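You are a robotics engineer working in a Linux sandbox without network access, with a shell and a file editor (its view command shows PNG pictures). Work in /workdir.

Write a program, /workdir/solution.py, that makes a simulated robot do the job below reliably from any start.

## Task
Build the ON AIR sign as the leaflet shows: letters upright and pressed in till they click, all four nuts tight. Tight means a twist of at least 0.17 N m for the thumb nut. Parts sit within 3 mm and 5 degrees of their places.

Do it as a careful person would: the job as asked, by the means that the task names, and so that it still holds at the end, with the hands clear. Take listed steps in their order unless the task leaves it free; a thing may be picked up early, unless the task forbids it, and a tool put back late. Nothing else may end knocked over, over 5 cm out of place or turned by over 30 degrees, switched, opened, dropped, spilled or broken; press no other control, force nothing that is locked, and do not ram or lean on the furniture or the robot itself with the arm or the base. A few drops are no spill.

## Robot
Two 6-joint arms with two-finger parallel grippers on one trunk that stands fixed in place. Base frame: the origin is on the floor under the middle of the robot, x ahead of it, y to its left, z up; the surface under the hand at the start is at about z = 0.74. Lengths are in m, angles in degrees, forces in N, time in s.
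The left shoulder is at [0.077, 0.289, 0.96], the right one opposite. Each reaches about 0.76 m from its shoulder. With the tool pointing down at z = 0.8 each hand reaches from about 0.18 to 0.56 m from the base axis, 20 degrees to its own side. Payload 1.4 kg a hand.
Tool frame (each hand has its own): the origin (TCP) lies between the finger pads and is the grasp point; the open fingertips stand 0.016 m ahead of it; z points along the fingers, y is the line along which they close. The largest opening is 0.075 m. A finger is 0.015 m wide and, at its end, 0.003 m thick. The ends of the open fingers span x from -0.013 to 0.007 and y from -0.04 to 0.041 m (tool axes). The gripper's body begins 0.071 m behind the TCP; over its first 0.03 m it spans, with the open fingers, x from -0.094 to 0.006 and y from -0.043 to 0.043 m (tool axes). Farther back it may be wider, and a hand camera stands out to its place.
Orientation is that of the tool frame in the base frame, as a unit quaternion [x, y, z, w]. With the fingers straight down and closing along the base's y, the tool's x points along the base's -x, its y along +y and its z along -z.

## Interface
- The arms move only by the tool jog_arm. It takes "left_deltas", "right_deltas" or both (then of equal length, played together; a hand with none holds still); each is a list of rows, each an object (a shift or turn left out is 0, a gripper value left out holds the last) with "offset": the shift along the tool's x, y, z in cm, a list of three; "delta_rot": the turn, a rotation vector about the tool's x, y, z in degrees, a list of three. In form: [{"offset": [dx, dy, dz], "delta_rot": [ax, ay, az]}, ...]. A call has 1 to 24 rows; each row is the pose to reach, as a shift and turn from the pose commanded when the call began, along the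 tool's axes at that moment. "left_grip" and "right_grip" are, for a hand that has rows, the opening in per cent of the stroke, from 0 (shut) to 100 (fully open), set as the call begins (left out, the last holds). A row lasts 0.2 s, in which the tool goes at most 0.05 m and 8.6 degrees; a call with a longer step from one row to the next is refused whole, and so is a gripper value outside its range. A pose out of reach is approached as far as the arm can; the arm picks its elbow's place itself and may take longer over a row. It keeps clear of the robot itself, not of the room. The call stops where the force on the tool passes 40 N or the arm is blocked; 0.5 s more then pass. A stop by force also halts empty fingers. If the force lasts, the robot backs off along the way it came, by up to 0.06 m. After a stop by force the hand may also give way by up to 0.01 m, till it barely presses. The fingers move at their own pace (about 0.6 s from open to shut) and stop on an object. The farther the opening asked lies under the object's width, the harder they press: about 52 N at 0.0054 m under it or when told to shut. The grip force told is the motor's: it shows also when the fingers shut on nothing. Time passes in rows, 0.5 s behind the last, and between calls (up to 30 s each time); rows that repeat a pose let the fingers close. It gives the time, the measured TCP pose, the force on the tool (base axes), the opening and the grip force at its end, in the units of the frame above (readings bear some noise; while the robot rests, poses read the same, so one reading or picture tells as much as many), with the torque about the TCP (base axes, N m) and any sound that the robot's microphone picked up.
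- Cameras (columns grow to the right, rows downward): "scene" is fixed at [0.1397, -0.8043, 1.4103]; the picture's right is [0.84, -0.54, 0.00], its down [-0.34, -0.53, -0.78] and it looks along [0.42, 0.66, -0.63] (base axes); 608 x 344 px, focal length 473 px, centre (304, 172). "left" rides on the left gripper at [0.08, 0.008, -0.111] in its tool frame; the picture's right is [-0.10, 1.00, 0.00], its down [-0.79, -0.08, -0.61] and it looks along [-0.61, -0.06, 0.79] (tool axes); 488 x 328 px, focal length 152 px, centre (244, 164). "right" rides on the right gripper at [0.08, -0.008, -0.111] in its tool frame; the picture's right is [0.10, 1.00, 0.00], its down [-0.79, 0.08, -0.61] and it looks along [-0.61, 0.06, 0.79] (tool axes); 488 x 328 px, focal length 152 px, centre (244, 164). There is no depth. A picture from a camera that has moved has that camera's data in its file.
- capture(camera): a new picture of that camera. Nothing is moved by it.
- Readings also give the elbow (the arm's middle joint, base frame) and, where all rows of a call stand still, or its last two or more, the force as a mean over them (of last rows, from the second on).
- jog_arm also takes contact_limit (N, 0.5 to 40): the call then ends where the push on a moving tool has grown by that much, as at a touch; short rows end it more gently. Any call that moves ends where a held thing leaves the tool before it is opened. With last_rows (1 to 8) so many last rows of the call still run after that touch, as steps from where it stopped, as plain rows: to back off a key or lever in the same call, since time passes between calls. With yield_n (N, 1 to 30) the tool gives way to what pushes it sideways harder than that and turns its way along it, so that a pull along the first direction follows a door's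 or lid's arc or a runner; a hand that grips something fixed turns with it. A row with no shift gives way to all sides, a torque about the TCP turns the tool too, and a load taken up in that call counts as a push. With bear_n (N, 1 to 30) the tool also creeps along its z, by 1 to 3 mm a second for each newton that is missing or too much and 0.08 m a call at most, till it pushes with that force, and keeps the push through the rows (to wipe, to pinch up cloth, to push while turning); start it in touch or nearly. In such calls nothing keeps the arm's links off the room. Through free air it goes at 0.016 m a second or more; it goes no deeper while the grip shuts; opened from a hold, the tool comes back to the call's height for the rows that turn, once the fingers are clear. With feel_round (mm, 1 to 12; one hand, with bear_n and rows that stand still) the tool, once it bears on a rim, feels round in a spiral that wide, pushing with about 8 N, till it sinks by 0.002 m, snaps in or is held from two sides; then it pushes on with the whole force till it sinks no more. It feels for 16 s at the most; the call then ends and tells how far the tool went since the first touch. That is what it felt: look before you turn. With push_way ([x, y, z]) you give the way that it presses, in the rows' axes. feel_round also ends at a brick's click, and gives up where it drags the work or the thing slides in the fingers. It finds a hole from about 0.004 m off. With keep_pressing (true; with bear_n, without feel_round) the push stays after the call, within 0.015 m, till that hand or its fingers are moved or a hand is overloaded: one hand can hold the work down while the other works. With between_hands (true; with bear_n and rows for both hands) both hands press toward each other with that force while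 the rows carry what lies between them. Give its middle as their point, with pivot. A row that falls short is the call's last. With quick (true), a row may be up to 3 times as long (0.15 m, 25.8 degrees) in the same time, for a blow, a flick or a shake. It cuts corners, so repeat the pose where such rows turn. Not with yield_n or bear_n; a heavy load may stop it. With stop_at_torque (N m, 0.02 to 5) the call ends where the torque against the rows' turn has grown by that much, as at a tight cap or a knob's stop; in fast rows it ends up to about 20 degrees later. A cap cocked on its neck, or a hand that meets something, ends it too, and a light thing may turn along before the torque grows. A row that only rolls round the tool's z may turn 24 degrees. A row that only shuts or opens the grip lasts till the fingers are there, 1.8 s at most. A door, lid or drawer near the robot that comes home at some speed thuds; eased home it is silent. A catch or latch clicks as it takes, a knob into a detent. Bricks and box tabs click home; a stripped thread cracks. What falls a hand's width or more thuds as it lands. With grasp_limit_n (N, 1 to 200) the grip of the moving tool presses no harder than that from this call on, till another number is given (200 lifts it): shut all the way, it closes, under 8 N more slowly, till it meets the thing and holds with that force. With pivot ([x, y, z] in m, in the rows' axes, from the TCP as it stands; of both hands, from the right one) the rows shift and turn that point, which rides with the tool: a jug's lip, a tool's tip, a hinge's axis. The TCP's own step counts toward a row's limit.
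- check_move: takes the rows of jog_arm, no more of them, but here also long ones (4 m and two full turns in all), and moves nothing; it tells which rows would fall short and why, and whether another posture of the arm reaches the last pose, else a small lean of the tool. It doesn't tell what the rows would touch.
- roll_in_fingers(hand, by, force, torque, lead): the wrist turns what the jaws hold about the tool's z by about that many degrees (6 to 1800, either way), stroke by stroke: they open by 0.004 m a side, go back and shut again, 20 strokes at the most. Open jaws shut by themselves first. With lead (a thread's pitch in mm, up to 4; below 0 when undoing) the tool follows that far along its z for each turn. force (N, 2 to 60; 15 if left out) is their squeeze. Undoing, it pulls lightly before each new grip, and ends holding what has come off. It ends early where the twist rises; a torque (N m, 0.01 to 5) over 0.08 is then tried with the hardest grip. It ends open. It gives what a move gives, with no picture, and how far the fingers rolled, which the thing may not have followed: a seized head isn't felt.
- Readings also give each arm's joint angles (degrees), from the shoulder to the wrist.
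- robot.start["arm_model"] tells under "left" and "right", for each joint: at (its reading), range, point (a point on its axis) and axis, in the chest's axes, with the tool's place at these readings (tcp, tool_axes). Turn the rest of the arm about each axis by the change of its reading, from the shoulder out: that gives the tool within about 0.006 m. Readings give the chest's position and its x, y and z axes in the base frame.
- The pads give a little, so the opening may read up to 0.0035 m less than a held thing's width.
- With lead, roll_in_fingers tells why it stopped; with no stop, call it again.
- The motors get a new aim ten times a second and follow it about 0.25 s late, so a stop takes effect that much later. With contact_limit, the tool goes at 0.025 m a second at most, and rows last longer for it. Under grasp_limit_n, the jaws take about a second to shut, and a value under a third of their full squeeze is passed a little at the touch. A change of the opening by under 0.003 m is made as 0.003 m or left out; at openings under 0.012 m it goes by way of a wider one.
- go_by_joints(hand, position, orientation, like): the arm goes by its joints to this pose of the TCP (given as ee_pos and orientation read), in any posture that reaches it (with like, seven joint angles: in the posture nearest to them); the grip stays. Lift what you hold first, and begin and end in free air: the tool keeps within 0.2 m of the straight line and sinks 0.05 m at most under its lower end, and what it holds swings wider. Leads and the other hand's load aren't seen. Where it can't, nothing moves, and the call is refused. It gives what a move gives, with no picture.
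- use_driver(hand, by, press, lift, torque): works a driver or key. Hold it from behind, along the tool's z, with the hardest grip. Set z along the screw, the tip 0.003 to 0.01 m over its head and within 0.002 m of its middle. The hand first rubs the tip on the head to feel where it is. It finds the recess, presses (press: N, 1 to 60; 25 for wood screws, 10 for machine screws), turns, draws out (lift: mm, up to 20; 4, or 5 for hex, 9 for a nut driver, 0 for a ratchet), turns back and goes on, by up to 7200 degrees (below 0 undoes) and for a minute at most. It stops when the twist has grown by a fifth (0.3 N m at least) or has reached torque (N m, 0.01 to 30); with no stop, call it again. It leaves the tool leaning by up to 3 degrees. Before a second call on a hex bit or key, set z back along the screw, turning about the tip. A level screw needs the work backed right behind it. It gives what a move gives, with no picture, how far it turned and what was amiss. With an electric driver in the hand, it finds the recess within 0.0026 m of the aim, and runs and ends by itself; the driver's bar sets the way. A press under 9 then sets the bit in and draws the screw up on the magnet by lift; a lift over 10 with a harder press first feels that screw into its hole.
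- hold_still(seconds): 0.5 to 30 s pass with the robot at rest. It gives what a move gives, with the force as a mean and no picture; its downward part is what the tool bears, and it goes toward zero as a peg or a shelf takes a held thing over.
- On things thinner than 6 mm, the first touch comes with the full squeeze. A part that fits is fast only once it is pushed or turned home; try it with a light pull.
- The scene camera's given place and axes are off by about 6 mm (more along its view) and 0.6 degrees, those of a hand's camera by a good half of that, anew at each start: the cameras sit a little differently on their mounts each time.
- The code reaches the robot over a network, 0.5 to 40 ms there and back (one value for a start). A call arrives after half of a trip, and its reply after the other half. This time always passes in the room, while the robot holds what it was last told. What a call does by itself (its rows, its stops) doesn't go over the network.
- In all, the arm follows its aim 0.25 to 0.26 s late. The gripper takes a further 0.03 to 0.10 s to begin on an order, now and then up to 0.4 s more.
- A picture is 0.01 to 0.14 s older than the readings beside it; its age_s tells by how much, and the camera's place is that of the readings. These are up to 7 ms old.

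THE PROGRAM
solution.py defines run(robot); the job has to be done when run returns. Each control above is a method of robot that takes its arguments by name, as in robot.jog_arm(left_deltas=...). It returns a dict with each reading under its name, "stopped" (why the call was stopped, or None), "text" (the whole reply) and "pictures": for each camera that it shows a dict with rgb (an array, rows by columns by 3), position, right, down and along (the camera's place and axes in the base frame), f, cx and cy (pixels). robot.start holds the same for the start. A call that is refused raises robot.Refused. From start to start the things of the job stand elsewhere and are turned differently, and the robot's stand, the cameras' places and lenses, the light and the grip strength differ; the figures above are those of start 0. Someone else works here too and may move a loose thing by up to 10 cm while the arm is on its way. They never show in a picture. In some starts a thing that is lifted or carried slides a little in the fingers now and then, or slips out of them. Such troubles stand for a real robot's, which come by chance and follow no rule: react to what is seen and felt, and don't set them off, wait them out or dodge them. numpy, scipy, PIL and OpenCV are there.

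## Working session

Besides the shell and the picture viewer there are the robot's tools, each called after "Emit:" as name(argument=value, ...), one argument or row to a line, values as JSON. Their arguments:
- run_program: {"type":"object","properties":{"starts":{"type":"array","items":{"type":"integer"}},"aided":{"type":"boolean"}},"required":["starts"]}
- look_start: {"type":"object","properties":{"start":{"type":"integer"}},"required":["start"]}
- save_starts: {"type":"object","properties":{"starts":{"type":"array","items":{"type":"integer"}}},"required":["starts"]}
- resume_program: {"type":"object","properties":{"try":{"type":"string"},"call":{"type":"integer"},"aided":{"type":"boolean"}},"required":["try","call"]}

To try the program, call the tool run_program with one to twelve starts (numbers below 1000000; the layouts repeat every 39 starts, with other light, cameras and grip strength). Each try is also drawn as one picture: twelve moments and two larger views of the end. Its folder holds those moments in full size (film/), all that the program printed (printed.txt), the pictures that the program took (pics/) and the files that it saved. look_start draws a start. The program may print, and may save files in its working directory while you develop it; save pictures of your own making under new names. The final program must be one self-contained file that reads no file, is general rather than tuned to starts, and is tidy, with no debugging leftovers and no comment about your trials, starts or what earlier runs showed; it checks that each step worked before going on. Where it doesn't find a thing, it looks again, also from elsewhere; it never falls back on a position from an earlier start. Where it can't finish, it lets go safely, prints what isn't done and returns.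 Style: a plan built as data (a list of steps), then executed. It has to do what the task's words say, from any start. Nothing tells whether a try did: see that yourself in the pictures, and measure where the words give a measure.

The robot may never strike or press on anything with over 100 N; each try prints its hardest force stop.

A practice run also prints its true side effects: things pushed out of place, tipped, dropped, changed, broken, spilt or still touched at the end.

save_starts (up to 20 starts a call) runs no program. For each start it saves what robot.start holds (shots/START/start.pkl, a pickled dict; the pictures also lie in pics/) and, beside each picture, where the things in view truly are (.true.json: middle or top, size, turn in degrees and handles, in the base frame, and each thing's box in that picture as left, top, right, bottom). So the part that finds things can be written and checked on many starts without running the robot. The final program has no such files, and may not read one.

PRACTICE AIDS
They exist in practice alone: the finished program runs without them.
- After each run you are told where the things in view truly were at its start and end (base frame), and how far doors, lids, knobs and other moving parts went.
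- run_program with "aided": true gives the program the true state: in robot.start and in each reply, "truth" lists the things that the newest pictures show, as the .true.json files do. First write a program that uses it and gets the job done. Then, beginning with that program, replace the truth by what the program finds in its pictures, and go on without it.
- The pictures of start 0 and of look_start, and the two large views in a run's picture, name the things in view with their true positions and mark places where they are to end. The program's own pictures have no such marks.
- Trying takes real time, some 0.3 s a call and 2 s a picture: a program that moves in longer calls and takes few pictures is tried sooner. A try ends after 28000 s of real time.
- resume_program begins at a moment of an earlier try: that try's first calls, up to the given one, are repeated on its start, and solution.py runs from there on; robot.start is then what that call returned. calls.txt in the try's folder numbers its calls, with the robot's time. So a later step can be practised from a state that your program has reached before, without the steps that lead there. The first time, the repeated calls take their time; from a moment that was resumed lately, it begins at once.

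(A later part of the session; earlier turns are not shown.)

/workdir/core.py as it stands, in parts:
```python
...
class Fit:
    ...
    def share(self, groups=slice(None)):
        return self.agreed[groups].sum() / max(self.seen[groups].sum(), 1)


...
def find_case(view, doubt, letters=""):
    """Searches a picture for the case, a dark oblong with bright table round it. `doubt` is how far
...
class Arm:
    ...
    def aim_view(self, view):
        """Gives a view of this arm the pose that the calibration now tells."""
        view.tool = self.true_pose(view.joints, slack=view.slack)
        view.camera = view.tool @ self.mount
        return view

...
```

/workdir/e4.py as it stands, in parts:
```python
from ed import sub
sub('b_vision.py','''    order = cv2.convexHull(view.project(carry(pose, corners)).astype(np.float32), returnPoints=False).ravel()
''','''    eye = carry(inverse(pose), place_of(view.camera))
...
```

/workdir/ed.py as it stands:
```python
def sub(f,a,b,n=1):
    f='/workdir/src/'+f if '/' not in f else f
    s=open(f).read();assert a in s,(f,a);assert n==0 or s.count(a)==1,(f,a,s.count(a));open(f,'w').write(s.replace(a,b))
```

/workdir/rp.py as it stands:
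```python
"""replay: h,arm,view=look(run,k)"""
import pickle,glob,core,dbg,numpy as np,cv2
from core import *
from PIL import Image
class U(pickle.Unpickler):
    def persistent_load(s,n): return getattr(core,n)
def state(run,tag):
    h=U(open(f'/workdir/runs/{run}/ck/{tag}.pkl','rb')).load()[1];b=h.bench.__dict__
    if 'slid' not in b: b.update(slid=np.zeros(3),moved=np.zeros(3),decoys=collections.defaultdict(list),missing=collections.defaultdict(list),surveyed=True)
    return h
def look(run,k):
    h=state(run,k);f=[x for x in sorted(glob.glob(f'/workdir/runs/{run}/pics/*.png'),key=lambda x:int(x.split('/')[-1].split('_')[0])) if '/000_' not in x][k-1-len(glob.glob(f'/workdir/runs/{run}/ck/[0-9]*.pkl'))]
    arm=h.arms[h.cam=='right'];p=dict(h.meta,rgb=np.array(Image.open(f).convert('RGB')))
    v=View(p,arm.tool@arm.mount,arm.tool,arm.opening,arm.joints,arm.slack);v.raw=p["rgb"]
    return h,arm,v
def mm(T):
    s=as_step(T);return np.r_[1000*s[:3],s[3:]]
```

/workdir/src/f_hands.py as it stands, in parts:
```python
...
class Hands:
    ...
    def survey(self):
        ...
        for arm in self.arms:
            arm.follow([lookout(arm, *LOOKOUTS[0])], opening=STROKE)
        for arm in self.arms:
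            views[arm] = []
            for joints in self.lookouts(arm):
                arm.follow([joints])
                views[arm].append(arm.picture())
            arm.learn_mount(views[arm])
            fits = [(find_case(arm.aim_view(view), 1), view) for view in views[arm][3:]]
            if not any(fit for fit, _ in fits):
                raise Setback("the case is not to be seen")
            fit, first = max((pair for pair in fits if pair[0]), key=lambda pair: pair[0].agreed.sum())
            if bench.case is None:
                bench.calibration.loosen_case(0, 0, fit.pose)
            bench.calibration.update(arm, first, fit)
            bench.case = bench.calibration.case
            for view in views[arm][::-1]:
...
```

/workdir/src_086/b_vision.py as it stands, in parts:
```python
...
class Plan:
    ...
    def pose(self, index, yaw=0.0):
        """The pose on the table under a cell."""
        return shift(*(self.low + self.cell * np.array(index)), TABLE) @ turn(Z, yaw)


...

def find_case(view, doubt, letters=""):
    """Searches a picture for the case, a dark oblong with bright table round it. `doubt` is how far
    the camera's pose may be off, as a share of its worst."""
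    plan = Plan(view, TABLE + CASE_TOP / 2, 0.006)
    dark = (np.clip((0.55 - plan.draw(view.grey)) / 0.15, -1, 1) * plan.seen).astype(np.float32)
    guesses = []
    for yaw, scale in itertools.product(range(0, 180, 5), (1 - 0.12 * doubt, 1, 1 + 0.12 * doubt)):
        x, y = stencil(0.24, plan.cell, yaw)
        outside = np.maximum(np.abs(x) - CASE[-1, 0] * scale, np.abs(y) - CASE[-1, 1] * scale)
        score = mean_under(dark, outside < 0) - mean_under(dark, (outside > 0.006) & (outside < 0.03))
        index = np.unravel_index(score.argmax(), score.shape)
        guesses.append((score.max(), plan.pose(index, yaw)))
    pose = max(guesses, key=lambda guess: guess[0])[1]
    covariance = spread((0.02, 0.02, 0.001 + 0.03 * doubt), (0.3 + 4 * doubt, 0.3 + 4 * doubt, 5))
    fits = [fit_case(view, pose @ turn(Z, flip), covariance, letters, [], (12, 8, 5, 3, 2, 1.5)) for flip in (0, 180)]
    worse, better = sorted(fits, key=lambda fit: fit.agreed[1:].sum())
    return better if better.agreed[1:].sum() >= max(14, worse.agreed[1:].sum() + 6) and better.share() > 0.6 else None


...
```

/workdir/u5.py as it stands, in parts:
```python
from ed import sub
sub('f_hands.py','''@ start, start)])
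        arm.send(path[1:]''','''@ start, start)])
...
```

```bash
cd /workdir && cat > u25.py <<'EOF'
from rp import *
import sys
np.set_printoptions(precision=1,suppress=True,linewidth=200)
_fc=core.fit_case
def fc(view,start,*a):
    f=_fc(view,start,*a);print('    start',mm(start)[[0,1,5]],'->',mm(f.pose),f.seen,f.agreed,round(f.share(),2));return f
core.fit_case=fc
for r in ('086_start147','079_start134','079_start108'):
    hh=state(r,'r33');print(r,'case',mm(hh.bench.case))
    for k in (13,14,15):
        h,arm,v=look(r,k);arm.mount=hh.arms[1].mount;arm.aim_view(v)
        print(' ',k,arm.name,core.find_case(v,1) is not None)
EOF
python3 u25.py 2>&1 | tail -32
```

```text
086_start147 case [484.2  17.7 740.    0.    0.  -87.7]
    start [498.  66.  90.] -> [492.4  60.8 748.9  -0.3  -6.2  90.8] [119   8   8   8   8   8] [85  4  4  0  4  4] 0.64
    start [498.  66. -90.] -> [492.4  60.8 749.    6.2  -0.3 -89. ] [119   8   8   8   8   8] [85  4  4  4  4  4] 0.66
  13 right False
    start [492.  36.  90.] -> [486.7  43.7 749.8   0.3  -6.1  90.5] [79  8  4  0  0  1] [78  8  4  0  0  1] 0.99
    start [492.  36. -90.] -> [486.7  43.7 749.8   6.1   0.3 -89.3] [79  1  0  0  4  8] [78  1  0  0  4  8] 0.99
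  14 right False
    start [504.  60.  90.] -> [489.8  43.4 753.5   0.5  -5.8  90.4] [98  8  8  0  6  8] [95  8  8  0  6  8] 0.98
    start [504.  60. -90.] -> [489.8  43.4 753.5   5.8   0.5 -89.5] [98  8  6  0  8  8] [95  8  6  0  8  8] 0.98
  15 right False
079_start134 case [496.4  88.1 740.   -0.   -0.  -90.6]
    start [522. 186.  90.] -> [517.2 167.2 751.7  -5.8   0.1  86.4] [122   8   8   8   8   8] [28  4  2  6  4  0] 0.27
    start [522. 186. -90.] -> [516.6 163.3 749.8   2.3  -2.1 -92.3] [122   8   8   8   8   8] [46  0  4  0  8  3] 0.38
  13 right False
    start [192. -54. 145.] -> [167.7 -38.3 727.2  -7.  -27.3 141.9] [122   8   8   8   8   8] [37  1  0  0  0  0] 0.23
    start [192. -54. -35.] -> [167.7 -38.3 727.2  21.1  -5.4 -35.6] [122   8   8   8   8   8] [37  0  0  0  0  1] 0.23
  14 right False
    start [528. 138.  85.] -> [513.3 108.7 754.1   2.8  -4.4  87.9] [104   7   0   7   8   8] [97  7  0  0  8  8] 0.9
    start [528. 138. -95.] -> [513.1 108.6 754.2   4.4   2.8 -92. ] [104   8   8   4   0   7] [97  8  8  4  0  7] 0.95
  15 right False
079_start108 case [486.3  19.9 740.    0.    0.  -87.1]
    start [492.  66.  90.] -> [491.8  61.1 747.1   0.1  -6.   91. ] [116   8   8   8   8   8] [85  4  4  0  4  4] 0.65
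    start [492.  66. -90.] -> [491.7  61.  747.2   5.8   0.1 -88.8] [116   8   8   8   8   8] [84  4  4  4  4  4] 0.67
  13 right False
    start [492.  36.  90.] -> [486.2  43.9 746.4  -0.2  -6.5  90.7] [75  8  2  0  3  2] [75  8  2  0  3  2] 1.0
    start [492.  36. -90.] -> [486.2  43.9 746.3   6.5  -0.1 -89.1] [75  2  3  0  2  8] [75  2  3  0  2  8] 1.0
  14 right False
    start [504.  66.  85.] -> [490.   42.5 750.9   1.   -5.5  90.5] [106   8   8   2   8   8] [102   8   8   0   8   8] 0.96
    start [504.  66. -95.] -> [490.   42.5 750.9   5.5   1.  -89.4] [106   8   8   0   8   8] [102   8   8   0   8   8] 0.97
  15 right False
```

```bash
cd /workdir && cat > e1.py <<'EOF'
from ed import sub
sub('b_vision.py','''def find_case(view, doubt, letters=""):
    """Searches a picture for the case, a dark oblong with bright table round it. `doubt` is how far
    the camera's pose may be off, as a share of its worst."""''','''def find_case(view, doubt, letters="", like=None):
    """Searches a picture for the case, a dark oblong with bright table round it. `doubt` is how far the camera's pose
    may be off, as a share of its worst. The pockets tell the case's ends apart, unless it is known to lie `like` a pose."""''')
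sub('b_vision.py','''    worse, better = sorted(fits, key=lambda fit: fit.agreed[1:].sum())
    return better if better.agreed[1:].sum() >= max(14, worse.agreed[1:].sum() + 6) and better.share() > 0.6 else None''',
'''    worse, better = sorted(fits, key=lambda fit: fit.agreed[1:].sum() if like is None else fit.pose[:3, X] @ like[:3, X])
    told_apart = like is not None or better.agreed[1:].sum() >= worse.agreed[1:].sum() + 6
    return better if told_apart and better.agreed[1:].sum() >= 14 and better.share() > 0.6 else None''')
sub('f_hands.py','find_case(arm.aim_view(view), 1), view)','find_case(arm.aim_view(view), 1, like=bench.case), view)')
EOF
python3 e1.py; python3 build.py; sed -i 's/core.find_case(v,1)/core.find_case(v,1,like=hh.bench.case)/' u25.py; python3 u25.py 2>&1 | grep right; sed -n 415,560p src/b_vision.py
```

```text
  13 right True
  14 right False
  15 right True
  13 right False
  14 right False
  15 right True
  13 right True
  14 right True
  15 right True


def hue_of(rgb):
    red, green, blue = np.moveaxis(np.asarray(rgb), -1, 0)
    return np.degrees(np.arctan2(np.sqrt(3) * (green - blue), 2 * red - green - blue))


def saturation_of(rgb):
    return np.ptp(rgb) / max(np.max(rgb), 0.05)


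def peaks(score, least, spacing, most):
    """The cells of the highest local maxima."""
    top = (score > least) & (score >= cv2.dilate(score, np.ones((2 * spacing + 1,) * 2, np.uint8)))
    return np.argwhere(top)[np.argsort(-score[top])[:most]]


@functools.lru_cache(None)
def letter_stencil(letter, cell, yaw):
    x, y = stencil(0.024, cell, yaw)
    strokes = np.vstack([along(line, 0.001)[0] for line in STROKES[letter]])
    gap = np.hypot(x[..., None] - strokes[:, 0], y[..., None] - strokes[:, 1]).min(axis=-1)
    return np.exp(-0.5 * (gap / (0.55 * TUBE_WIDTH)) ** 2).astype(np.float32)


def find_tiles(view, letters, hidden, astray=False):
    """The tiles of these letters clear of `hidden`, as (letter, pose) pairs: those that lie flat on the
    table, or those astray, which may lie higher and aslant."""
    level, covariance = (0.015, spread(0.015, 12)) if astray else (0.0, spread((0.004, 0.004, 0.001), (0.3, 0.3, 8)))
    plan, found = Plan(view, TABLE + level + TUBE_HEIGHT, 0.002), []
    rgb, disc = plan.draw(view.rgb), np.hypot(*stencil(0.024, plan.cell)) < 0.024
    hue, vivid = hue_of(rgb), view.sees(plan.pixels, hidden) & (np.ptp(rgb, axis=2) > 0.16)
    dark = mean_under((rgb.min(axis=2) < 0.42).astype(np.float32), disc)
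    for letter in letters:
        own = vivid & (np.abs(wrapped(hue - hue_of(LETTER_COLOURS[letter]))) < (40 if letter in "IR" else 16))
        share = cv2.GaussianBlur(mean_under(own.astype(np.float32), disc), (0, 0), 2)
        around = mean_under(own.astype(np.float32), np.abs(np.hypot(*stencil(0.05, plan.cell)) - 0.042) < 0.007)
        colour = np.pad(plan.draw(view.colour(LETTER_COLOURS[letter])), 20)
        for row, column in peaks((share - 2 * around) * (dark > 0.25), 0.08, 12, 4):
            matches = np.array([cv2.matchTemplate(colour[row + 3:row + 38, column + 3:column + 38],
                                                  letter_stencil(letter, plan.cell, yaw), cv2.TM_CCOEFF_NORMED)
                                for yaw in range(0, 360, 10)])
            turns, down, across = np.unravel_index(matches.argmax(), matches.shape)
            guess = shift(z=level) @ plan.pose((row + down - 5, column + across - 5), 10 * turns)
            pose = fit_tile(view, letter, guess, covariance, hidden) if matches.max() > 0.5 and view.sharpness(place_of(guess)) > 0.22 else None
            if pose is not None:
                found.append((letter, pose))
                break
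    return found


def find_rings(view, kind, hidden, expected=()):
    """The rings of a kind that stand on the table clear of `hidden`, as (kind, pose) pairs. `expected` are
    the poses at which some were last seen."""
    ring, found = RINGS[kind], []
    plan = Plan(view, TABLE + ring.height, 0.0015, (TABLE_EDGE - 0.02, -0.68), (0.86, 0.68))
    radius = np.hypot(*stencil(0.024, plan.cell))
    bright = mean_under((plan.draw(view.rgb).min(axis=2) > 0.4) + np.float32(0.5) * ~plan.seen, radius > 0.016)
    clear, light, near = view.sees(plan.pixels, hidden), plan.draw(view.grey), np.hypot(*stencil(0.009, plan.cell))
    sectors = [(near > 0.005) & (near < 0.009) & (stencil(0.009, plan.cell, yaw)[0] > 0.005) for yaw in range(0, 360, 60)]
    bored = np.min([mean_under(light, sector) for sector in sectors], axis=0) - mean_under(light, near < 0.002)
    if kind == "nut":
        brass = plan.draw(view.colour(BRASS)).clip(0, 0.5)
        brassy = mean_under(brass, (radius > ring.bore) & (radius < ring.radius)) - mean_under(brass, radius > 0.018)
        spots = np.vstack([peaks(bored * clear * (brassy > 0.05), 0.05, 8, 10), peaks(brassy * clear, 0.1, 8, 20)])
    else:
        spots = peaks(bored * clear, 0.03, 8, 30)
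    guesses = [(plan.pose(index), False) for index in spots if bright[tuple(index)] > 0.25] + [(pose, True) for pose in expected]
    for pose, known in guesses:
        rim = view.project(carry(pose, circle(ring.radius + 0.003, ring.height, 8)))
        fresh = all(flat_gap(pose, other) > 1.5 * ring.radius for _, other in found)
        if fresh and view.sharpness(place_of(pose)) > (0.4 if known else 0.22) and view.sees(rim, 0 * hidden).all():
            painting = fit_ring(view, kind, pose, (0.003, 0.003, 1e-5), hidden)
            if is_ring(kind, painting, known) and all(flat_gap(painting.pose, other) > 1.5 * ring.radius for _, other in found):
                found.append((kind, painting.pose))
    return found


def fit_cover(view, corners, start, covariance, others, reaches, darkest=0.0):
    """Fits the cover by its outline against the table, or by its pane against its white border. Shades below
    `darkest` count as one, so that the edges of things behind the pane do not show."""
    shade, hidden = -view.rgb[..., 0].clip(darkest), view.hiding(others)
    return fit_pose(view, lambda pose, reach: [outline(view, pose, corners, shade, hidden, 0.008, contrast=0.07)],
                    start, covariance, reaches)


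def find_stand(views):
    """The pose of the stand, from where the views agree on an upright sheet of the cover's tint."""
    layers = []
    for height in (0.025, 0.05, 0.075, 0.1, 0.135):
        plans = [Plan(view, TABLE + height, 0.005) for view in views]
        votes = sum(np.clip(plan.draw(plan.view.tint()) / 0.4, 0, 1) * plan.seen for plan in plans)
        layers.append((votes / (sum(plan.seen for plan in plans) + 0.5)).astype(np.float32))
    sheet, guesses = np.mean(layers[:-1], axis=0) + np.min(layers[:-1], axis=0) - layers[-1], []
    for yaw in range(0, 180, 3):
        x, y = np.abs(stencil(0.22, plans[0].cell, yaw))
        score = mean_under(sheet, (y < 0.004) & (x < 0.18)) - 0.4 * mean_under(sheet, (y < 0.004) & (np.abs(x - 0.2) < 0.02))
        guesses.append((score.max(), plans[0].pose(np.unravel_index(score.argmax(), score.shape), yaw)))
    score, pose = max(guesses, key=lambda guess: guess[0])
    return pose if score > 0.35 else None


def find_rack(view, start, others, play):
    """The pose about a start at which most of the stand falls on brown wood in a view. `others` may hide it,
    and `play` is how far it may have gone across."""
    points = np.vstack([surface_points(piece) for piece in STAND_PIECES])
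    steps = itertools.product(np.linspace(-0.2, 0.2, 101), np.linspace(-play, play, 21), np.linspace(-375, 375, 11) * play)
    poses = np.array([start @ shift(x, y) @ turn(Z, yaw) for x, y, yaw in steps])
    wooden = (np.abs(hue_of(view.rgb) - 25) < 15) & (np.ptp(view.rgb, axis=2) > 0.25 * view.rgb.max(axis=2))
    pixels = view.project(carry(poses, points))
    scores = ((view.sample(wooden.astype(np.float32), pixels) - 0.6) * view.sees(pixels, view.hiding(others))).mean(axis=1)
    return poses[np.argmax(scores - 0.4 * flat_gap(poses, start))]


def find_leaflet(views, nearest):
    """The pose of the leaflet's leaning board, from where the views agree on its print and show it white.
    Its foot is taken to lie beyond `nearest`."""
    def board(x, yaw):
        return shift(x, 0, TABLE) @ turn(Z, yaw) @ turn(Y, LEAFLET_LEAN)

    def drawn(pose, heights):
        for view in views:
            pixels = view.project(carry(pose, np.stack(np.broadcast_arrays(0, across, heights[:, None]), axis=-1))).astype(np.float32)
            yield cv2.remap(view.rgb, pixels, None, cv2.INTER_LINEAR).min(axis=2), view.sees(pixels, view.gripper)

    def agreement(place):
        layers, seen = (np.array(part) for part in zip(*drawn(board(*place), np.arange(0, 0.16, 0.004))))
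        details = seen * np.clip([cv2.GaussianBlur(layer, (0, 0), 1.2) - cv2.GaussianBlur(layer, (0, 0), 4) for layer in layers], -0.1, 0.1)
        return ((details.sum(axis=0) ** 2 - (details ** 2).sum(axis=0)) / np.maximum(seen.sum(axis=0), 1)).mean()

    across = np.arange(-0.6, 0.6, 0.004)
    x, yaw = max(itertools.product(np.arange(nearest, 0.9, 0.012), (-7, 0, 7)), key=agreement)
    pose = board(*max(itertools.product(x + np.arange(-0.016, 0.017, 0.004), yaw + np.arange(-6, 7, 2)), key=agreement))
    layers, seen = (np.array(part) for part in zip(*drawn(pose, np.arange(0.05, 0.28, 0.004))))
    white = (np.clip(layers - 0.45, -0.15, 0.15) * seen).sum(axis=(0, 1)) / np.maximum(seen.sum(axis=(0, 1)), 1)
    return pose @ shift(y=across[ndimage.uniform_filter1d(white, round(np.ptp(LEAFLET[:, 1]) / 0.004)).argmax()])
```

```bash
cd /workdir && cat src/h_steps.py src/i_nuts.py src/z_plan.py; sed -n 296,392p src/f_hands.py
```

```text
# ---------------------------------------------------------------------------------------------
# The steps of the leaflet
# ---------------------------------------------------------------------------------------------

def press_letter(hands, seat):
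    """Presses the shut fingertips on the middle of a tile, harder and harder, until it clicks."""
    top = shift(z=TUBE_HEIGHT + TUBE_WIDTH / 2) @ seat
    point = place_of(hands.bench.case @ top)
    costs = [hands.press_costs(arm, shift(*point) @ PRESSES) + PRESS_TILTS / 8 + 20 * norm(point - foot_of(arm.side)) for arm in hands.arms]
    arm, press = hands.cheapest(costs, PRESSES, "the tile cannot be reached")
    hands.travel(arm, hands.hover(arm, shift(*point) @ press, 0.02), 0.0)
    point = place_of(hands.look(arm)[1] @ top)
    Descent(arm, shift(*point) @ press).touch(0.0025)
    start, per_newton = arm.joints, arm.give_under(np.array([0, 0, -1]), point)
    steady = min(28, MOST_GIVE / np.abs(per_newton[1]))
    for force in (*np.linspace(12, steady, 5), steady + 10):
        if hands.clicked or not arm.send([start + force * per_newton], rest=2):
            break
    arm.send([start])
    arm.rise(0.03)


def fit_letter(hands, letter):
    """Sets a tile into its pocket and presses it until it clicks."""
    bench, seat = hands.bench, shift(POCKETS[letter], 0, POCKET_FLOOR)
    if not hands.clicked and not bench.unpressed:
        arm, twin = hands.fetch(letter, seat)
        hands.lower(arm, twin, CASE_TOP - POCKET_FLOOR)
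        hands.release(arm)
    bench.loose, bench.unpressed = [part for part in bench.loose if part.kind != letter], True
    if not hands.clicked:
        press_letter(hands, seat)
    bench.unpressed = False
    if not hands.clicked:
        raise Setback(f"the {letter} has not clicked")
    bench.fitted.append(Part(letter, seat))
    for arm in hands.arms:
        arm.heard_click = False


def fit_sleeve(hands, stud):
    """Slides a sleeve down a stud, unless one is there already."""
    if hands.bench.fitted_at("sleeve", shift(*STUDS[stud])):
        return
    arm, seat = hands.fetch("sleeve", shift(*STUDS[stud], CASE_TOP))
    hands.lower(arm, seat, STUD_TOP - CASE_TOP)
    arm.glide(shift(z=TABLE + CASE_TOP + 0.002 - (arm.tool @ arm.load.pose)[2, 3]) @ arm.tool)
    hands.release(arm)
    if not ring_on_stud("sleeve", stud, *hands.look(arm)):
        watcher = hands.watch(carry(hands.bench.case @ seat, shape_of("sleeve")), [arm])
        if ring_on_stud("sleeve", stud, *hands.look(watcher)) is False:
            raise Setback("the sleeve is not on its stud")
    hands.bench.fitted.append(Part("sleeve", seat))


# ---------------------------------------------------------------------------------------------
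# The thumb nuts: set on a stud's plain tip, run down stroke by stroke, then twisted tight
# ---------------------------------------------------------------------------------------------

STROKE_STEP = 7.2
TURNING_OPENING = 2 * RINGS["nut"].radius + 0.012
FREE_TURN = 360 * (THREAD_START - NUT_SEAT) / THREAD_PITCH
RUNNING_GRIP = 20
SNUG, TIGHT = 0.12, 0.28


def turning_way(hands, nut):
    """The arm that can best turn a nut on its stud, and its tool's poses along one stroke in the case's frame."""
    yaws, ways = np.arange(180, -180, -STROKE_STEP), []
    for arm, hold in itertools.product(hands.arms, holds_of("nut")):
        tools = nut.pose @ shift(z=-hold.lift) @ turn(Z, yaws) @ hold.pose
        costs = hands.costs(arm, hands.bench.case @ tools, TURNING_OPENING, nut, (0.002, 0.005, 1))
        for steps in range(4, 21, 2):
            spans = (np.arange(len(yaws))[:, None] + np.arange(steps + 1)) % len(yaws)
            worst = costs[spans].max(axis=1)
            ways.append((worst.min() + len(yaws) / steps + abs(hold.pitch) / 5, arm, tools[spans[worst.argmin()]]))
    cost, *way = min(ways, key=lambda way: way[0])
    if not np.isfinite(cost):
        raise Setback("the nut cannot be turned where it is")
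    return way


def turn_stroke(arm, tools, twists, by_feel):
    """Turns the gripped nut along a stroke, by feel in short steps if it may seat, and notes the twists
    on it. Returns the number of steps that were made."""
    path, made = arm.joints_for(shift(z=-0.0007) @ tools[1:]), 0
    while made < len(path) and (not made or twists[-1] < TIGHT):
        ahead = path[made:made + (len(path) if not by_feel else 2 if max(twists) < SNUG else 1)]
        if not arm.follow(ahead, trust=0.0, rest=1 + by_feel):
            raise Setback("the fingers were stopped while turning the nut")
        made += len(ahead)
        twists.append(arm.twist)
    return made


def tighten_nut(hands, nut, free_turn):
    """Turns a nut, after `free_turn` degrees by feel, until it has twice borne the twist that makes it tight."""
    arm, stroke = turning_way(hands, nut)
    hands.travel(arm, hands.hover(arm, hands.bench.case @ stroke[0], 0.025), TURNING_OPENING)
    tools, turned, twists, firm = hands.look(arm)[1] @ stroke, 0.0, [0.0], 0
    arm.glide(tools[0])
    while turned < 1.5 * FREE_TURN:
        if (arm.miss(tools[0]) > 0.003).any() and not Descent(arm, tools[0]).alight((0.002, 0.002)):
            raise Setback("the fingers do not come round the nut")
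        by_feel = turned + STROKE_STEP * len(tools) > free_turn or max(twists) > SNUG
        arm.grip(0, 200 if by_feel else RUNNING_GRIP)
        if abs(arm.opening - 2 * RINGS["nut"].radius) > 0.005:
            hands.bench.fitted.remove(nut)
            raise Setback("there is no nut between the fingers")
        made = turn_stroke(arm, tools, twists, by_feel)
        turned += STROKE_STEP * made
        firm = firm + 1 if twists[-1] >= TIGHT else 0
        arm.grip(TURNING_OPENING)
        if firm == 2:
            return arm.rise(0.03)
        arm.lead = arm.lead.clip(-LAG, LAG)
        arm.follow(arm.joints_for(tools[made - 1::-1]))
    raise Setback("the nut does not get tight")


def fit_nut(hands, stud):
    """Sets a nut on a stud, unless one is there already, and tightens it."""
    seat = shift(*STUDS[stud], THREAD_START)
    nut, free_turn = hands.bench.fitted_at("nut", seat), 0.0
    if nut is None:
        arm, seat = hands.fetch("nut", seat)
        past_thread_start = THREAD_START - STUD_TOP - 0.0035
        if hands.lower(arm, seat, STUD_TOP - THREAD_START).sink((-0.008, -0.011), past_thread_start) < past_thread_start:
            arm.load.pose = arm.load.felt = arm.load.pose @ shift(z=RINGS["nut"].height) @ turn(Y, 180)
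            raise Setback("the nut slides over the thread: it is upside down")
        hands.release(arm)
        nut, free_turn = Part("nut", seat), 0.95 * FREE_TURN
        hands.bench.fitted.append(nut)
    tighten_nut(hands, nut, free_turn)


# ---------------------------------------------------------------------------------------------
# The plan, in the order of the leaflet
# ---------------------------------------------------------------------------------------------

@dataclass(frozen=True)
class Step:
    title: str
    action: object
    arguments: tuple = ()


PLAN = ([Step("find the case and the parts", Hands.survey)] +
        [Step(f"press in the letter {letter}", fit_letter, (letter,)) for letter in POCKETS] +
        [Step(f"put a sleeve on stud {stud + 1}", fit_sleeve, (stud,)) for stud in range(len(STUDS))] +
        [Step("lay the cover over the studs", fit_cover_on_studs)] +
        [Step(f"tighten a nut on stud {stud + 1}", fit_nut, (stud,)) for stud in range(len(STUDS))] +
        [Step("leave the cover's stand where it stood", return_stand)])
TRIES = 12


def carry_out(hands, step):
    """Tries a step, and after each setback frees the hands and looks round again. Tells whether it was done."""
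    for attempt in range(TRIES):
        try:
            if attempt:
                hands.recover()
            step.action(hands, *step.arguments)
            return True
        except (Setback, hands.robot.Refused, ValueError) as setback:
            print(f"Setback ({step.title}): {setback}")
    return False


def run(robot):
    hands, left = Hands(robot), list(PLAN)
    while left and carry_out(hands, left[0]):
        left.pop(0)
    try:
        hands.finish()
    except (Setback, robot.Refused, ValueError) as setback:
        print(f"The hands are not back at rest: {setback}")
    print("Not done: " + "; ".join(step.title for step in left) if left else "The sign is built.")
        joints = arm.joints_for(np.array([lookout_pose(arm, *place) for place in places]))
        joints = joints[strain(joints) < 2]
        if not len(joints):
            return None, 0.0
        cameras = arm.true_pose(joints) @ arm.mount
        local = carry(inverse(cameras), points)
        across, down = np.moveaxis(local[..., :2] / np.maximum(local[..., 2:], 1e-3), -1, 0)
        shown = (np.abs(across) < 1.4) & (down > -0.95) & (down < np.where(np.abs(across) > 0.75, 0.35, -0.2))
        quality = shown * np.minimum((place_of(cameras)[:, None] - points)[..., 2] / norm(local) ** 2, 6) / 6
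        quality /= 1 + self.mishaps_at(arm, arm.true_pose(joints)[:, None], 0.07)
        balls, radii, _ = arm_balls(self.other(arm), self.other(arm).joints[None], self.other(arm).opening)
        best = None, 0.0
        for index in np.argsort(-quality.mean(axis=1)):
            if quality[index].mean() <= best[1]:
                break
            rays = points - place_of(cameras[index])
            offsets = balls[0, radii > 0.004] - place_of(cameras[index])
            shares = np.clip(offsets @ rays.T / norm(rays) ** 2, 0, 1)
            free = (norm(offsets[:, None] - shares[..., None] * rays) > radii[radii > 0.004, None] + 0.005).all(axis=0)
            if (quality[index] * free).mean() > best[1] and self.gaps_now(arm, joints[index, None])[0] > 0.018:
                best = joints[index], (quality[index] * free).mean()
        return best

    def watch(self, points, arms):
        """Sends that one of these arms to look at some points which will see them best, and returns it."""
        (joints, quality), arm = max(((self.viewpoint(arm, points), arm) for arm in arms), key=lambda pair: pair[0][1])
        if not quality:
            raise Setback("there is no place to look from")
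        self.go(arm, joints)
        return arm

    def costs(self, arm, tools, opening, but, tightness):
        """How awkward tool poses are, how tight, and how like those at which something has gone wrong.
        `tightness` gives the least gap, an ample gap, and the cost of having only the least."""
        joints, (least, ample, penalty) = arm.joints_for(tools), tightness
        costs = strain(joints)
        reached = np.isfinite(costs)
        if reached.any():
            gaps = self.gaps(arm, joints[reached], opening, but)
            costs[reached] += np.where(gaps > least, penalty * (ample - gaps).clip(0) / (ample - least), np.inf)
        return costs + 3 * self.mishaps_at(arm, tools, 0.025)

    def mishaps_at(self, arm, tools, reach):
        """How often something has gone wrong with an arm at about each of some tool poses."""
        return sum(1 * (norm(tools[..., :2, 3] - tool[:2, 3]) < reach) * (norm(tools[..., :3, 1] - tool[:3, 1]) < 0.4)
                   for owner, tool in self.mishaps if owner is arm)

    def press_costs(self, arm, tools, but=None):
        return self.costs(arm, tools, 0, but, (0.003, 0.012, 3.6))

    def hold_costs(self, arm, poses, holds, room, but):
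        """The cost of taking each hold on a part in each of some poses."""
        tools = poses[None] @ np.array([hold.pose for hold in holds])[:, None]
        costs, widths = 0.5 * np.minimum(strain(arm.joints_for(shift(z=0.03) @ tools)), 6), np.array([hold.width for hold in holds])
        for width in set(widths):
            costs[widths == width] += self.costs(arm, tools[widths == width], width + room, but, (0.001, 0.005, 8))
        return costs

    def grasp_costs(self, arm, pose, kind, holds, room, but=None):
        """For each hold, the cost of taking it on a part at a pose, and the part's best twin pose for it."""
        twins = pose @ twins_of(kind)
        costs = self.hold_costs(arm, twins, holds, room, but)
        return costs.min(axis=1), twins[costs.argmin(axis=1)]

    def twin_for(self, arm, part, hold):
        """That twin of a part's pose on which an arm best takes a hold."""
        cost, twin = self.grasp_costs(arm, part.pose, part.kind, [hold], PICK_ROOM, part)
        if not np.isfinite(cost[0]):
            raise Setback(f"the {part.kind} cannot be taken so")
        return twin[0]

    def hover(self, arm, tool, height=HOVER):
        joints = arm.joints_near(tool)
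        if joint_room(joints) < -OVERREACH:
            raise Setback("a place is out of reach")
        return arm.way_up(joints, tool[2, 3] + height)[-1]

    def look(self, arm):
        """Takes a picture, measures the held part and the case in it, and returns it with the case's pose."""
        view = arm.picture()
        if arm.load and arm.load.kind != "cover":
            self.gauge(arm, view)
        case = self.bench.see_case(arm, view, self.hiding(arm, view))
        return view, self.bench.case if case is None else case

    @staticmethod
    def hiding(arm, view):
        return [carry(view.tool @ arm.load.pose, shape_of(arm.load.kind))] if arm.load else []

    def gauge(self, arm, view):
        """Measures where the held part sits in the fingers."""
        load = arm.load
        if not arm.holds_load():
            raise Setback(f"the {load.kind} is not in the fingers")
        start, closing = view.tool @ load.felt, np.abs(load.felt[1, :3]) > 0.7
        sigma = np.where(closing, 0.0005, (0.003, 0.003, 0.0003))
        if load.kind in RINGS:
```

```bash
cd /workdir && cat src/a_geometry.py src/b_vision2.py
```

```text
"""Builds the ON AIR sign: five letter tiles, four sleeves, the clear cover, four thumb nuts.

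The hand cameras first calibrate both arms on the sign case and find the parts. Each part is then
picked, measured in the fingers, set on its place by sight and feel, and checked.
Poses are 4 x 4 matrices in the base frame; lengths are in metres and angles in degrees.
"""
import collections
import functools
import itertools
from dataclasses import dataclass

import cv2
import numpy as np
from scipy import ndimage, spatial, special
from scipy.spatial.transform import Rotation

# ---------------------------------------------------------------------------------------------
# Poses
# ---------------------------------------------------------------------------------------------

X, Y, Z = 0, 1, 2


def turn(axis, degrees):
    """The pose (or poses) turned about one of the axes."""
    angle = np.radians(degrees)
    pose = np.zeros(np.shape(angle) + (4, 4))
    i, j = (axis + 1) % 3, (axis + 2) % 3
    pose[..., axis, axis] = pose[..., 3, 3] = 1.0
    pose[..., i, i] = pose[..., j, j] = np.cos(angle)
    pose[..., j, i], pose[..., i, j] = np.sin(angle), -np.sin(angle)
    return pose


def shift(x=0.0, y=0.0, z=0.0):
    pose = np.eye(4)
    pose[:3, 3] = x, y, z
    return pose


def frame(rotation, position):
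    pose = shift(*position)
    pose[:3, :3] = rotation
    return pose


def small_motion(step):
    """The pose for three shifts followed by a rotation vector in degrees."""
    return frame(Rotation.from_rotvec(step[3:], degrees=True).as_matrix(), step[:3])


def as_step(pose):
    """The inverse of small_motion, for one pose or several."""
    rotation = Rotation.from_matrix(pose[..., :3, :3]).as_rotvec(degrees=True)
    return np.concatenate([pose[..., :3, 3], rotation], axis=-1)


def inverse(pose):
    return np.linalg.inv(pose)


def carry(pose, points):
    """Points given in the frame of a pose (or of several), in the outer frame."""
    return np.asarray(points) @ np.swapaxes(pose[..., :3, :3], -1, -2) + (
        pose[..., None, :3, 3] if pose.ndim > 2 else pose[:3, 3])


def place_of(pose):
    return pose[..., :3, 3]


def yaw_of(pose):
    return np.degrees(np.arctan2(pose[1, 0], pose[0, 0]))


def lean_of(pose):
    """How far the z axis of a pose (or of several) leans from the vertical."""
    return np.degrees(np.arccos(np.clip(pose[..., 2, 2], -1, 1)))


def wrapped(degrees, period=360.0):
    return (degrees + period / 2) % period - period / 2


def norm(vectors):
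    return np.linalg.norm(vectors, axis=-1)


def flat_gap(a, b):
    """The distance between two poses, seen from above."""
    return norm(a[..., :2, 3] - b[..., :2, 3])


def between(a, b, count):
    """Poses in even steps from a (left out) to b."""
    step = as_step(inverse(a) @ b)
    return np.array([a @ small_motion(step * (i + 1) / count) for i in range(count)])


def box_corners(low, high):
    return np.array(list(itertools.product(*zip(low, high))), float)


def surface_points(corners, spacing=0.012):
    """Points over a box."""
    axes = [np.linspace(a, b, int((b - a) / spacing) + 2) for a, b in zip(corners[0], corners[-1])]
    return np.array(list(itertools.product(*axes)))


def circle(radius, z, count=24):
    angle = np.linspace(0, 2 * np.pi, count, endpoint=False)
    return np.c_[radius * np.cos(angle), radius * np.sin(angle), np.full(count, z)]


def along(line, spacing):
    """Points about `spacing` apart on a polyline, and the line's direction at each."""
    points, directions = [], []
    for a, b in zip(line[:-1], line[1:]):
        count = max(1, round(norm(b - a) / spacing))
        points.append(a + np.outer((np.arange(count) + 0.5) / count, b - a))
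        directions.append(np.tile((b - a) / (norm(b - a) + 1e-12), (count, 1)))
    return np.vstack(points), np.vstack(directions)


# ---------------------------------------------------------------------------------------------
# The kit. Each part's origin is under its middle; x runs along the words, y up the letters.
# ---------------------------------------------------------------------------------------------

TABLE, TABLE_EDGE = 0.74, 0.175
CASE_TOP = 0.022
CASE = box_corners((-0.180, -0.054, 0.0043), (0.180, 0.054, CASE_TOP))
POCKET_FLOOR = 0.018
POCKETS = {"O": -0.116, "N": -0.064, "A": 0.012, "I": 0.064, "R": 0.116}
PADS = np.array([(x, y, 0.0181) for x in (-0.00836, 0.00836) for y in (-0.0132, 0.0132)])
PAD_WIDTH = 0.008
STUDS = [(x, y) for x in (-0.162, 0.162) for y in (0.036, -0.036)]
STUD_TOP = 0.057
STUD = box_corners((-0.003, -0.003, 0), (0.003, 0.003, STUD_TOP))
THREAD_START, THREAD_PITCH = 0.052, 0.001

TILE_HEIGHT = 0.014
TILE = box_corners((-0.021, -0.026, 0), (0.021, 0.026, TILE_HEIGHT))
TUBE_HEIGHT = 0.0169
TUBE_WIDTH = 0.0052
STROKES_MM = {
    "O": [[(12 * np.cos(a), 18 * np.sin(a)) for a in np.linspace(0, 2 * np.pi, 25)]],
    "N": [[(-11, -18), (-11, 18), (11, -18), (11, 18)]],
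    "A": [[(-13, -18), (0, 18), (13, -18)], [(-8.5, -6), (8.5, -6)]],
    "I": [[(0, -18), (0, 18)], [(-8, 18), (8, 18)], [(-8, -18), (8, -18)]],
    "R": [[(-11, -18), (-11, 18), (2, 18), (8, 15.5), (11, 9), (8, 2), (2, -1), (-11, -1)],
          [(-1, -1), (11, -18)]],
}
STROKES = {letter: [np.c_[np.array(line) / 1000, np.full(len(line), TUBE_HEIGHT)] for line in lines]
           for letter, lines in STROKES_MM.items()}
SAME_UPSIDE_DOWN = "ONI"
LETTER_COLOURS = {"O": (0.95, 0.37, 0.37), "N": (1.05, 0.65, 0.35), "A": (1.12, 1.03, 0.42),
                  "I": (0.43, 0.87, 0.52), "R": (0.40, 0.68, 1.09)}
BRASS = (1.0, 0.65, 0.15)


@dataclass(frozen=True)
class Ring:
    """A round part with a bore; below `waist` it narrows to the radius of its collar."""
    radius: float
    height: float
    bore: float
    waist: float = 0.0
    collar: float = 0.0

    @property
    def drums(self):
        """Its cylinders from the foot up, each as a radius and the heights of both ends."""
        return [(self.collar, 0, self.waist)] * (self.waist > 0) + [(self.radius, self.waist, self.height)]

    def lowest(self, pose):
        """The height of its lowest point in a pose."""
        return min(carry(pose, circle(radius, z))[:, Z].min() for radius, *ends in self.drums for z in ends)


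RINGS = {"sleeve": Ring(0.009, 0.020, 0.0035), "nut": Ring(0.0123, 0.015, 0.003, 0.004, 0.007)}

COVER_THICKNESS = 0.005
COVER_WEIGHT = 2.3
COVER = box_corners((-0.180, -0.054, -COVER_THICKNESS / 2), (0.180, 0.054, COVER_THICKNESS / 2))
PANE = box_corners((-0.1755, -0.0495, COVER_THICKNESS / 2), (0.1755, 0.0495, COVER_THICKNESS / 2))[::2]
BORDER = [box_corners((*low, COVER[0, 2]), (*high, COVER[-1, 2])) * (sign, sign, 1) for sign in (-1, 1)
          for low, high in (((-0.18, 0.049), (0.18, 0.054)), ((0.175, -0.054), (0.18, 0.054)))]
COVER_IN_STAND = shift(z=0.062) @ turn(X, -90)
COVER_SEAT = CASE_TOP + RINGS["sleeve"].height
NUT_SEAT = 0.046
STAND = box_corners((-0.102, -0.028, 0), (0.102, 0.028, 0.024))
STAND_BAR = box_corners((-0.078, -0.012, 0), (0.078, 0.012, 0.008))
STAND_PIECES = [STAND_BAR] + [box_corners((x - 0.012, -0.028, 0), (x + 0.012, 0.028, 0.024)) for x in (-0.09, 0.09)]
LEAFLET = box_corners((0, -0.215, 0), (0.04, 0.215, 0.305))
LEAFLET_LEAN = 30

# ---------------------------------------------------------------------------------------------
# The arms as built. Joints: base, shoulder, elbow, wrist pitch, wrist yaw, wrist roll.
# ---------------------------------------------------------------------------------------------

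SIDES = {"left": 1.0, "right": -1.0}
UPPER_ARM, FOREARM, WRIST, HAND = (0, 0, 0.264), (0.245, 0, 0.06), (0, 0, -0.074), (-0.044, 0, -0.1663)
JOINT_LOW = np.array([-100.0, -88, 19, -88, 2, -118])
JOINT_HIGH = np.array([100.0, 118, 175, 88, 178, 118])
DOWN = turn(Y, 180)
STROKE = 0.075


def foot_of(side):
    return np.array([0.06, 0.3 * side, 0.96])


def forward(side, joints):
    """The tool pose, and the places of shoulder, elbow, wrist pitch and wrist yaw."""
    q = np.moveaxis(np.asarray(joints, float), -1, 0)
    shoulder = shift(*foot_of(side)) @ turn(Z, -side * q[0]) @ shift(0.02)
    elbow = shoulder @ turn(Y, q[1]) @ shift(*UPPER_ARM)
    pitch = elbow @ turn(Y, q[2] - 90) @ shift(*FOREARM)
    yaw = pitch @ turn(Y, q[3] - 90) @ shift(*WRIST)
    tool = yaw @ turn(X, side * (q[4] - 90)) @ turn(Z, side * q[5]) @ shift(*HAND) @ DOWN
    return tool, np.stack([place_of(link) for link in (shoulder, elbow, pitch, yaw)], axis=-2)


def backward(side, tool):
    """The joint angles for a tool pose (or several); NaN where it is out of reach."""
    wrist = tool @ DOWN @ inverse(shift(*HAND))
    x, y, z = np.moveaxis(place_of(wrist) - foot_of(side), -1, 0)
    heading = np.degrees(np.arctan2(y, x))
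    local = turn(Z, -heading) @ wrist
    yaw = np.arcsin(np.clip(-local[..., 1, 2], -1, 1))
    pitch = np.arctan2(local[..., 0, 2], local[..., 2, 2])
    roll = np.arctan2(local[..., 1, 0], local[..., 1, 1])
    out, up = np.hypot(x, y) - 0.02 - WRIST[2] * np.sin(pitch), z - WRIST[2] * np.cos(pitch)
    upper, fore = norm(UPPER_ARM), norm(FOREARM)
    cosine = (out ** 2 + up ** 2 - upper ** 2 - fore ** 2) / (2 * upper * fore)
    bend = np.arccos(np.where(np.abs(cosine) < 1, cosine, np.nan))
    shoulder = np.degrees(np.arctan2(out, up) - np.arctan2(fore * np.sin(bend), upper + fore * cosine))
    elbow = np.degrees(bend + np.arctan2(FOREARM[2], FOREARM[0]))
    return np.stack([-side * heading, shoulder, elbow, np.degrees(pitch) - shoulder - elbow + 180,
                     90 + side * np.degrees(yaw), side * np.degrees(roll)], axis=-1)


def joint_room(joints):
    """Degrees left to the nearest joint limit; negative where a pose cannot be reached."""
    room = np.minimum(joints - JOINT_LOW, JOINT_HIGH - joints).min(axis=-1)
    return np.nan_to_num(room, nan=-99.0)


def strain(joints):
    """How awkward postures are; infinite where they cannot be taken."""
    room = joint_room(joints)
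    cost = np.clip(10 - room, 0, 10) * 0.3 + np.clip(50 - joints[..., 2], 0, 50) ** 2 * 0.008 + np.abs(joints[..., 5]) / 200
    return np.where(room > 2, cost, np.inf)


def gravity_load(side, joints):
    """The torque of the arm's own weight on each joint, roughly."""
    tool, links = forward(side, joints)
    shoulder, elbow, pitch, yaw = np.moveaxis(links, -2, 0)
    middles = [(shoulder + elbow) / 2, (elbow + pitch) / 2, (pitch + yaw) / 2, yaw + 0.06 * tool[..., :3, 2]]
    weights = [11.8, 9.8, 3.9, 8.8]
    heading = turn(Z, -side * np.asarray(joints)[..., 0])
    outward, across = heading[..., :3, 0], heading[..., :3, 1]
    load = np.zeros(np.shape(joints))
    for joint, pivot in enumerate((shoulder, elbow, pitch)):
        lever = sum(w * (middle - pivot) for w, middle in zip(weights[joint:], middles[joint:]))
        load[..., joint + 1] = (lever * outward).sum(-1)
    yaw_axis = np.cross(across, (pitch - yaw) / norm(WRIST))
    load[..., 4] = side * (np.cross(middles[3] - yaw, (0, 0, -weights[3])) * yaw_axis).sum(-1)
    return load


def camera_mount(side):
    """Where the hand camera is meant to sit in the tool frame."""
    right, down, ahead = (-0.0973 * side, 0.9953, 0), (-0.787, -0.0768 * side, -0.6122), (-0.6094, -0.0598 * side, 0.7906)
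    return frame(Rotation.from_matrix(np.array([right, down, ahead]).T).as_matrix(), (0.0803, 0.0079 * side, -0.1106))


# A finger's outline in the tool frame, with y counted outward from its gripping face.
FINGER_FRONT = np.array([(5.9, 3.5, 10), (6.2, 4.7, 2), (5.2, 7.4, -9), (6.5, 8.9, -17), (6.0, 14.5, -29),
                         (6.0, 20.8, -44)]) / 1000
FINGER_BACK = np.array([(-6.3, 0.2, 14), (-11.7, 0.2, 8), (-18.4, 0.2, 0), (-29.4, 1.0, -12),
                        (-39.8, 1.7, -23.5)]) / 1000
FINGER = np.array([(-8, 0, 17), (5, 0, 17), (-8, 3, 17), (5, 3, 17), (6, 22, -43), (6, 26, -71), (6, 0, -71),
                   (-94, 0, -71), (-94, 26, -71)]) / 1000
GRIPPER_BODY = box_corners((-0.094, -0.043, -0.101), (0.007, 0.043, -0.060))


def on_finger(points, sign, opening):
    """Points of a finger's outline in the tool frame, for the finger on one side."""
    return (points + (0, opening / 2, 0)) * (1, sign, 1)


# ---------------------------------------------------------------------------------------------
# Rings that have fallen, and may lie anywhere and any way up
# ---------------------------------------------------------------------------------------------

class Patch:
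    """What a view shows round a point, redrawn as if it were seen straight on."""
    CELLS = np.stack(stencil(0.024, 0.001), axis=-1)
    DIRECTIONS = circle(1, 0, 60)[:, :2]

    def __init__(self, view, point, blur):
        self.eye, self.distance = place_of(view.camera), norm(point - place_of(view.camera))
        self.axes = facing_along(point - self.eye)
        pixels = view.project(point + self.CELLS @ self.axes[:, :2].T)
        seen = view.sees(pixels, view.gripper) & (norm(self.CELLS) < 0.021 + 2 * blur)
        self.cells, self.rgb = self.CELLS[seen], ndimage.gaussian_filter(view.sample(view.rgb, pixels), (1000 * blur,) * 2 + (0,))[seen]
        self.rgb -= self.rgb.mean(axis=0)
        self.reaches = (self.DIRECTIONS @ self.cells.T).astype(np.float32)
        self.sectors = special.softmax(self.cells @ circle(400, 0, 10)[:, :2].T, axis=1)
        self.blur = np.hypot(blur, 0.6 * self.distance / view.focus)

    def project(self, points):
        local = (points - self.eye) @ self.axes
        return local[:, :2] / local[:, 2:] * self.distance

    def depth(self, points):
        """How deep each cell lies within the outline of a convex thing."""
        return ((self.DIRECTIONS @ self.project(points).T).max(axis=1, keepdims=True).astype(np.float32) - self.reaches).min(axis=0)

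    def layers(self, ring, pose):
        """How much each cell shows of a ring's bore, its flat faces, its shadow, each strip of its wall and
        each sector of the ground."""
        eye, blur = carry(inverse(pose), self.eye)[Z], self.blur
        face = wall = shadow = 0
        for radius, low, high in ring.drums[::1 if eye > ring.waist else -1]:
            ends = [carry(pose, circle(radius, z)) for z in (low, high)]
            depth = self.depth(np.vstack(ends))
            body, top = special.ndtr(depth / blur), special.ndtr(self.depth(ends[int(eye > low)]) / blur) * (not low < eye < high)
            face, wall, shadow = face * (1 - body) + top, wall * (1 - body) + body - top, np.maximum(shadow, special.ndtr(depth / 0.005))
        bore = face * special.ndtr(self.depth(carry(pose, circle(ring.bore, ring.height * (eye > 0)))) / blur)
        foot, head = self.project(carry(pose, [(0, 0, 0), (0, 0, ring.height)]))
        across = (self.cells - foot) @ ((head - foot)[::-1] * (1, -1)) / (norm(head - foot) + 1e-9) / ring.radius
        strips, ground = special.softmax(-(across[:, None] - np.linspace(-0.9, 0.9, 7)) ** 2 / 0.06, axis=1), 1 - face - wall
        sheen = (face - bore)[:, None] * (self.cells - head) / ring.radius
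        return np.c_[bore, face - bore, 0.3 * sheen, 0.2 * shadow * ground, wall[:, None] * strips, ground[:, None] * self.sectors]

    def explain(self, layers, values):
        """The weights of layers that best explain some values of the cells."""
        return np.linalg.solve(layers.T @ layers + 0.3 * np.eye(layers.shape[1]), layers.T @ values)

    def unexplained(self, layers):
        return self.rgb - layers @ self.explain(layers, self.rgb)


def fit_tumbled(patches, ring, start, sigma):
    """Shifts and tilts a ring until it explains some patches, of which all but the first may be a little off.
    `start` is the pose of its middle. Returns the share of the contrast left unexplained, and the new such pose."""
    def pose_at(step):
        return shift(*step[:3]) @ start @ small_motion(np.r_[0, 0, 0, step[3:], 0])

    def layers_at(patch, step):
        return patch.layers(ring, pose_at(step) @ shift(z=-ring.height / 2))

    prior = np.diag(np.r_[sigma, np.full(3 * len(patches) - 3, 0.002)] ** -2)
    shares = [np.c_[np.eye(5), np.kron(unit[1:], np.eye(5, 3))] for unit in np.eye(len(patches))]
    state, probes = np.zeros(len(prior)), np.array([2e-4, 2e-4, 2e-4, 1, 1])
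    for _ in range(5):
        information, pull = prior.copy(), -prior @ state
        for patch, share in zip(patches, shares):
            layers = layers_at(patch, share @ state)
            colours, error = patch.explain(layers, patch.rgb), patch.unexplained(layers).ravel()
            slopes = np.array([(layers_at(patch, share @ state + step) - layers) @ colours for step in np.diag(probes)])
            slopes = share.T @ ((slopes - layers @ patch.explain(layers, slopes)).reshape(5, -1) / probes[:, None])
            weighted = slopes / (error ** 2 + 4 * error.var() + 1e-4) / 6
            information, pull = information + weighted @ slopes.T, pull + weighted @ error
        state = state + np.linalg.solve(information, pull)
    left = [patch.unexplained(layers_at(patch, share @ state)).var() / patch.unexplained(patch.sectors).var()
            for patch, share in zip(patches, shares)]
    return np.exp(np.log(left).mean()), pose_at(state[:5])


def see_tumbled(views, kind, point, level_at, likely_axis=(0, 0, 0)):
    """The pose of a ring whose middle is near a point, and the share of the contrast that it leaves unexplained.
    A ring that leans is thought less likely than one that stands or lies. The first view counts most."""
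    ring, level = RINGS[kind], level_at(point[None, :2])[0]
    views = [view for view in views if view.sees(view.project(point), view.gripper, 6)]
    if not views:
        return None, 1.0

    def rested(middle):
        sight = place_of(middle) - place_of(views[0].camera)
        return shift(*(sight * (level - ring.lowest(middle @ shift(z=-ring.height / 2))) / sight[2])) @ middle

    leans = range(0, 181 if ring.waist else 91, 45)
    guesses = [(lean, shift(*point) @ turn(Z, yaw) @ turn(Y, lean)) for lean in leans for yaw in range(0, 360, 45 if lean % 180 else 360)]
    for blur in (0.0015, 0.0):
        patches, fits = [Patch(view, place_of(guesses[0][1]), blur) for view in views], []
        for lean, middle in guesses:
            sigma = (0.006, 0.006, 0.001, 20 if lean % 180 else 1, 20 if lean % 90 else 1)
            unexplained, middle = fit_tumbled(patches, ring, rested(middle), sigma)
            fits.append((unexplained * (1.4 if lean % 90 else 1) * (0.6 if middle[:3, 2] @ likely_axis > 0.8 else 1), lean, middle))
        fits.sort(key=lambda fit: fit[0])
        guesses = [fit[1:] for fit in fits[:8]]
    return rested(fits[0][2]) @ shift(z=-ring.height / 2), fits[0][0]


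def stray_spots(looks, kind, level_at):
    """The places that look like a ring of a kind, each with how much it does. Each look is a view and the mask
    of the known things in it; `level_at` tells the height of what a ring would rest on."""
    low, high = (TABLE_EDGE, -0.68), (0.8, 0.68)

    def mean_map(height, measure):
        votes, weights = 0, 1e-9
        for view, hidden in looks:
            plan = Plan(view, lambda spots: level_at(spots) + height, 0.002, low, high)
            weight = view.sees(plan.pixels, hidden) * (view.camera[2, 3] - plan.points[..., 2]) ** 2 / norm(plan.points - place_of(view.camera)) ** 4
            votes, weights = votes + weight * measure(plan.draw(view.rgb)), weights + weight
        return (votes / weights).astype(np.float32), weights

    def brassy(rgb):
        return (np.abs(hue_of(rgb) - 43) < 16) & (np.ptp(rgb, axis=2) > np.minimum(0.45 * rgb.max(axis=2), 0.25).clip(0.12))

    def steely(rgb):
        light = rgb.max(axis=2)
        usual = cv2.medianBlur((100 * light).clip(0, 255).astype(np.uint8), 21) / 100
        return (np.abs(light - usual) / 0.15).clip(max=1) * (np.ptp(rgb, axis=2) < 0.3 * light) * (light > 0.28)

    def pale(rgb):
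        return (2 * rgb.min(axis=2) - rgb.max(axis=2)).clip(0)

    alike, radius = mean_map(0.01, brassy if kind == "nut" else steely)[0], np.hypot(*stencil(0.026, 0.002))
    around = np.sort([mean_under(alike, (np.abs(radius - 0.021) < 0.005) & (stencil(0.026, 0.002, yaw)[0] > 0.9 * radius))
                      for yaw in range(0, 360, 30)], axis=0)
    score = cv2.GaussianBlur(mean_under(alike, radius < 0.009) - around[-4:].mean(axis=0), (0, 0), 1)
    if kind == "sleeve":
        tops, weights = mean_map(RINGS[kind].height, pale)
        bored = cv2.erode(tops, (np.abs(radius - 0.0062) < 0.001).astype(np.uint8)) - tops
        score = np.maximum(score, 0.8 * np.tanh(bored / 0.15) * (weights > 3))
    found = peaks(score, 0.15, 8, 60)
    spots = np.array(low) + 0.002 * found
    return list(zip(np.c_[spots, level_at(spots) + 0.01], score[tuple(found.T)]))
```

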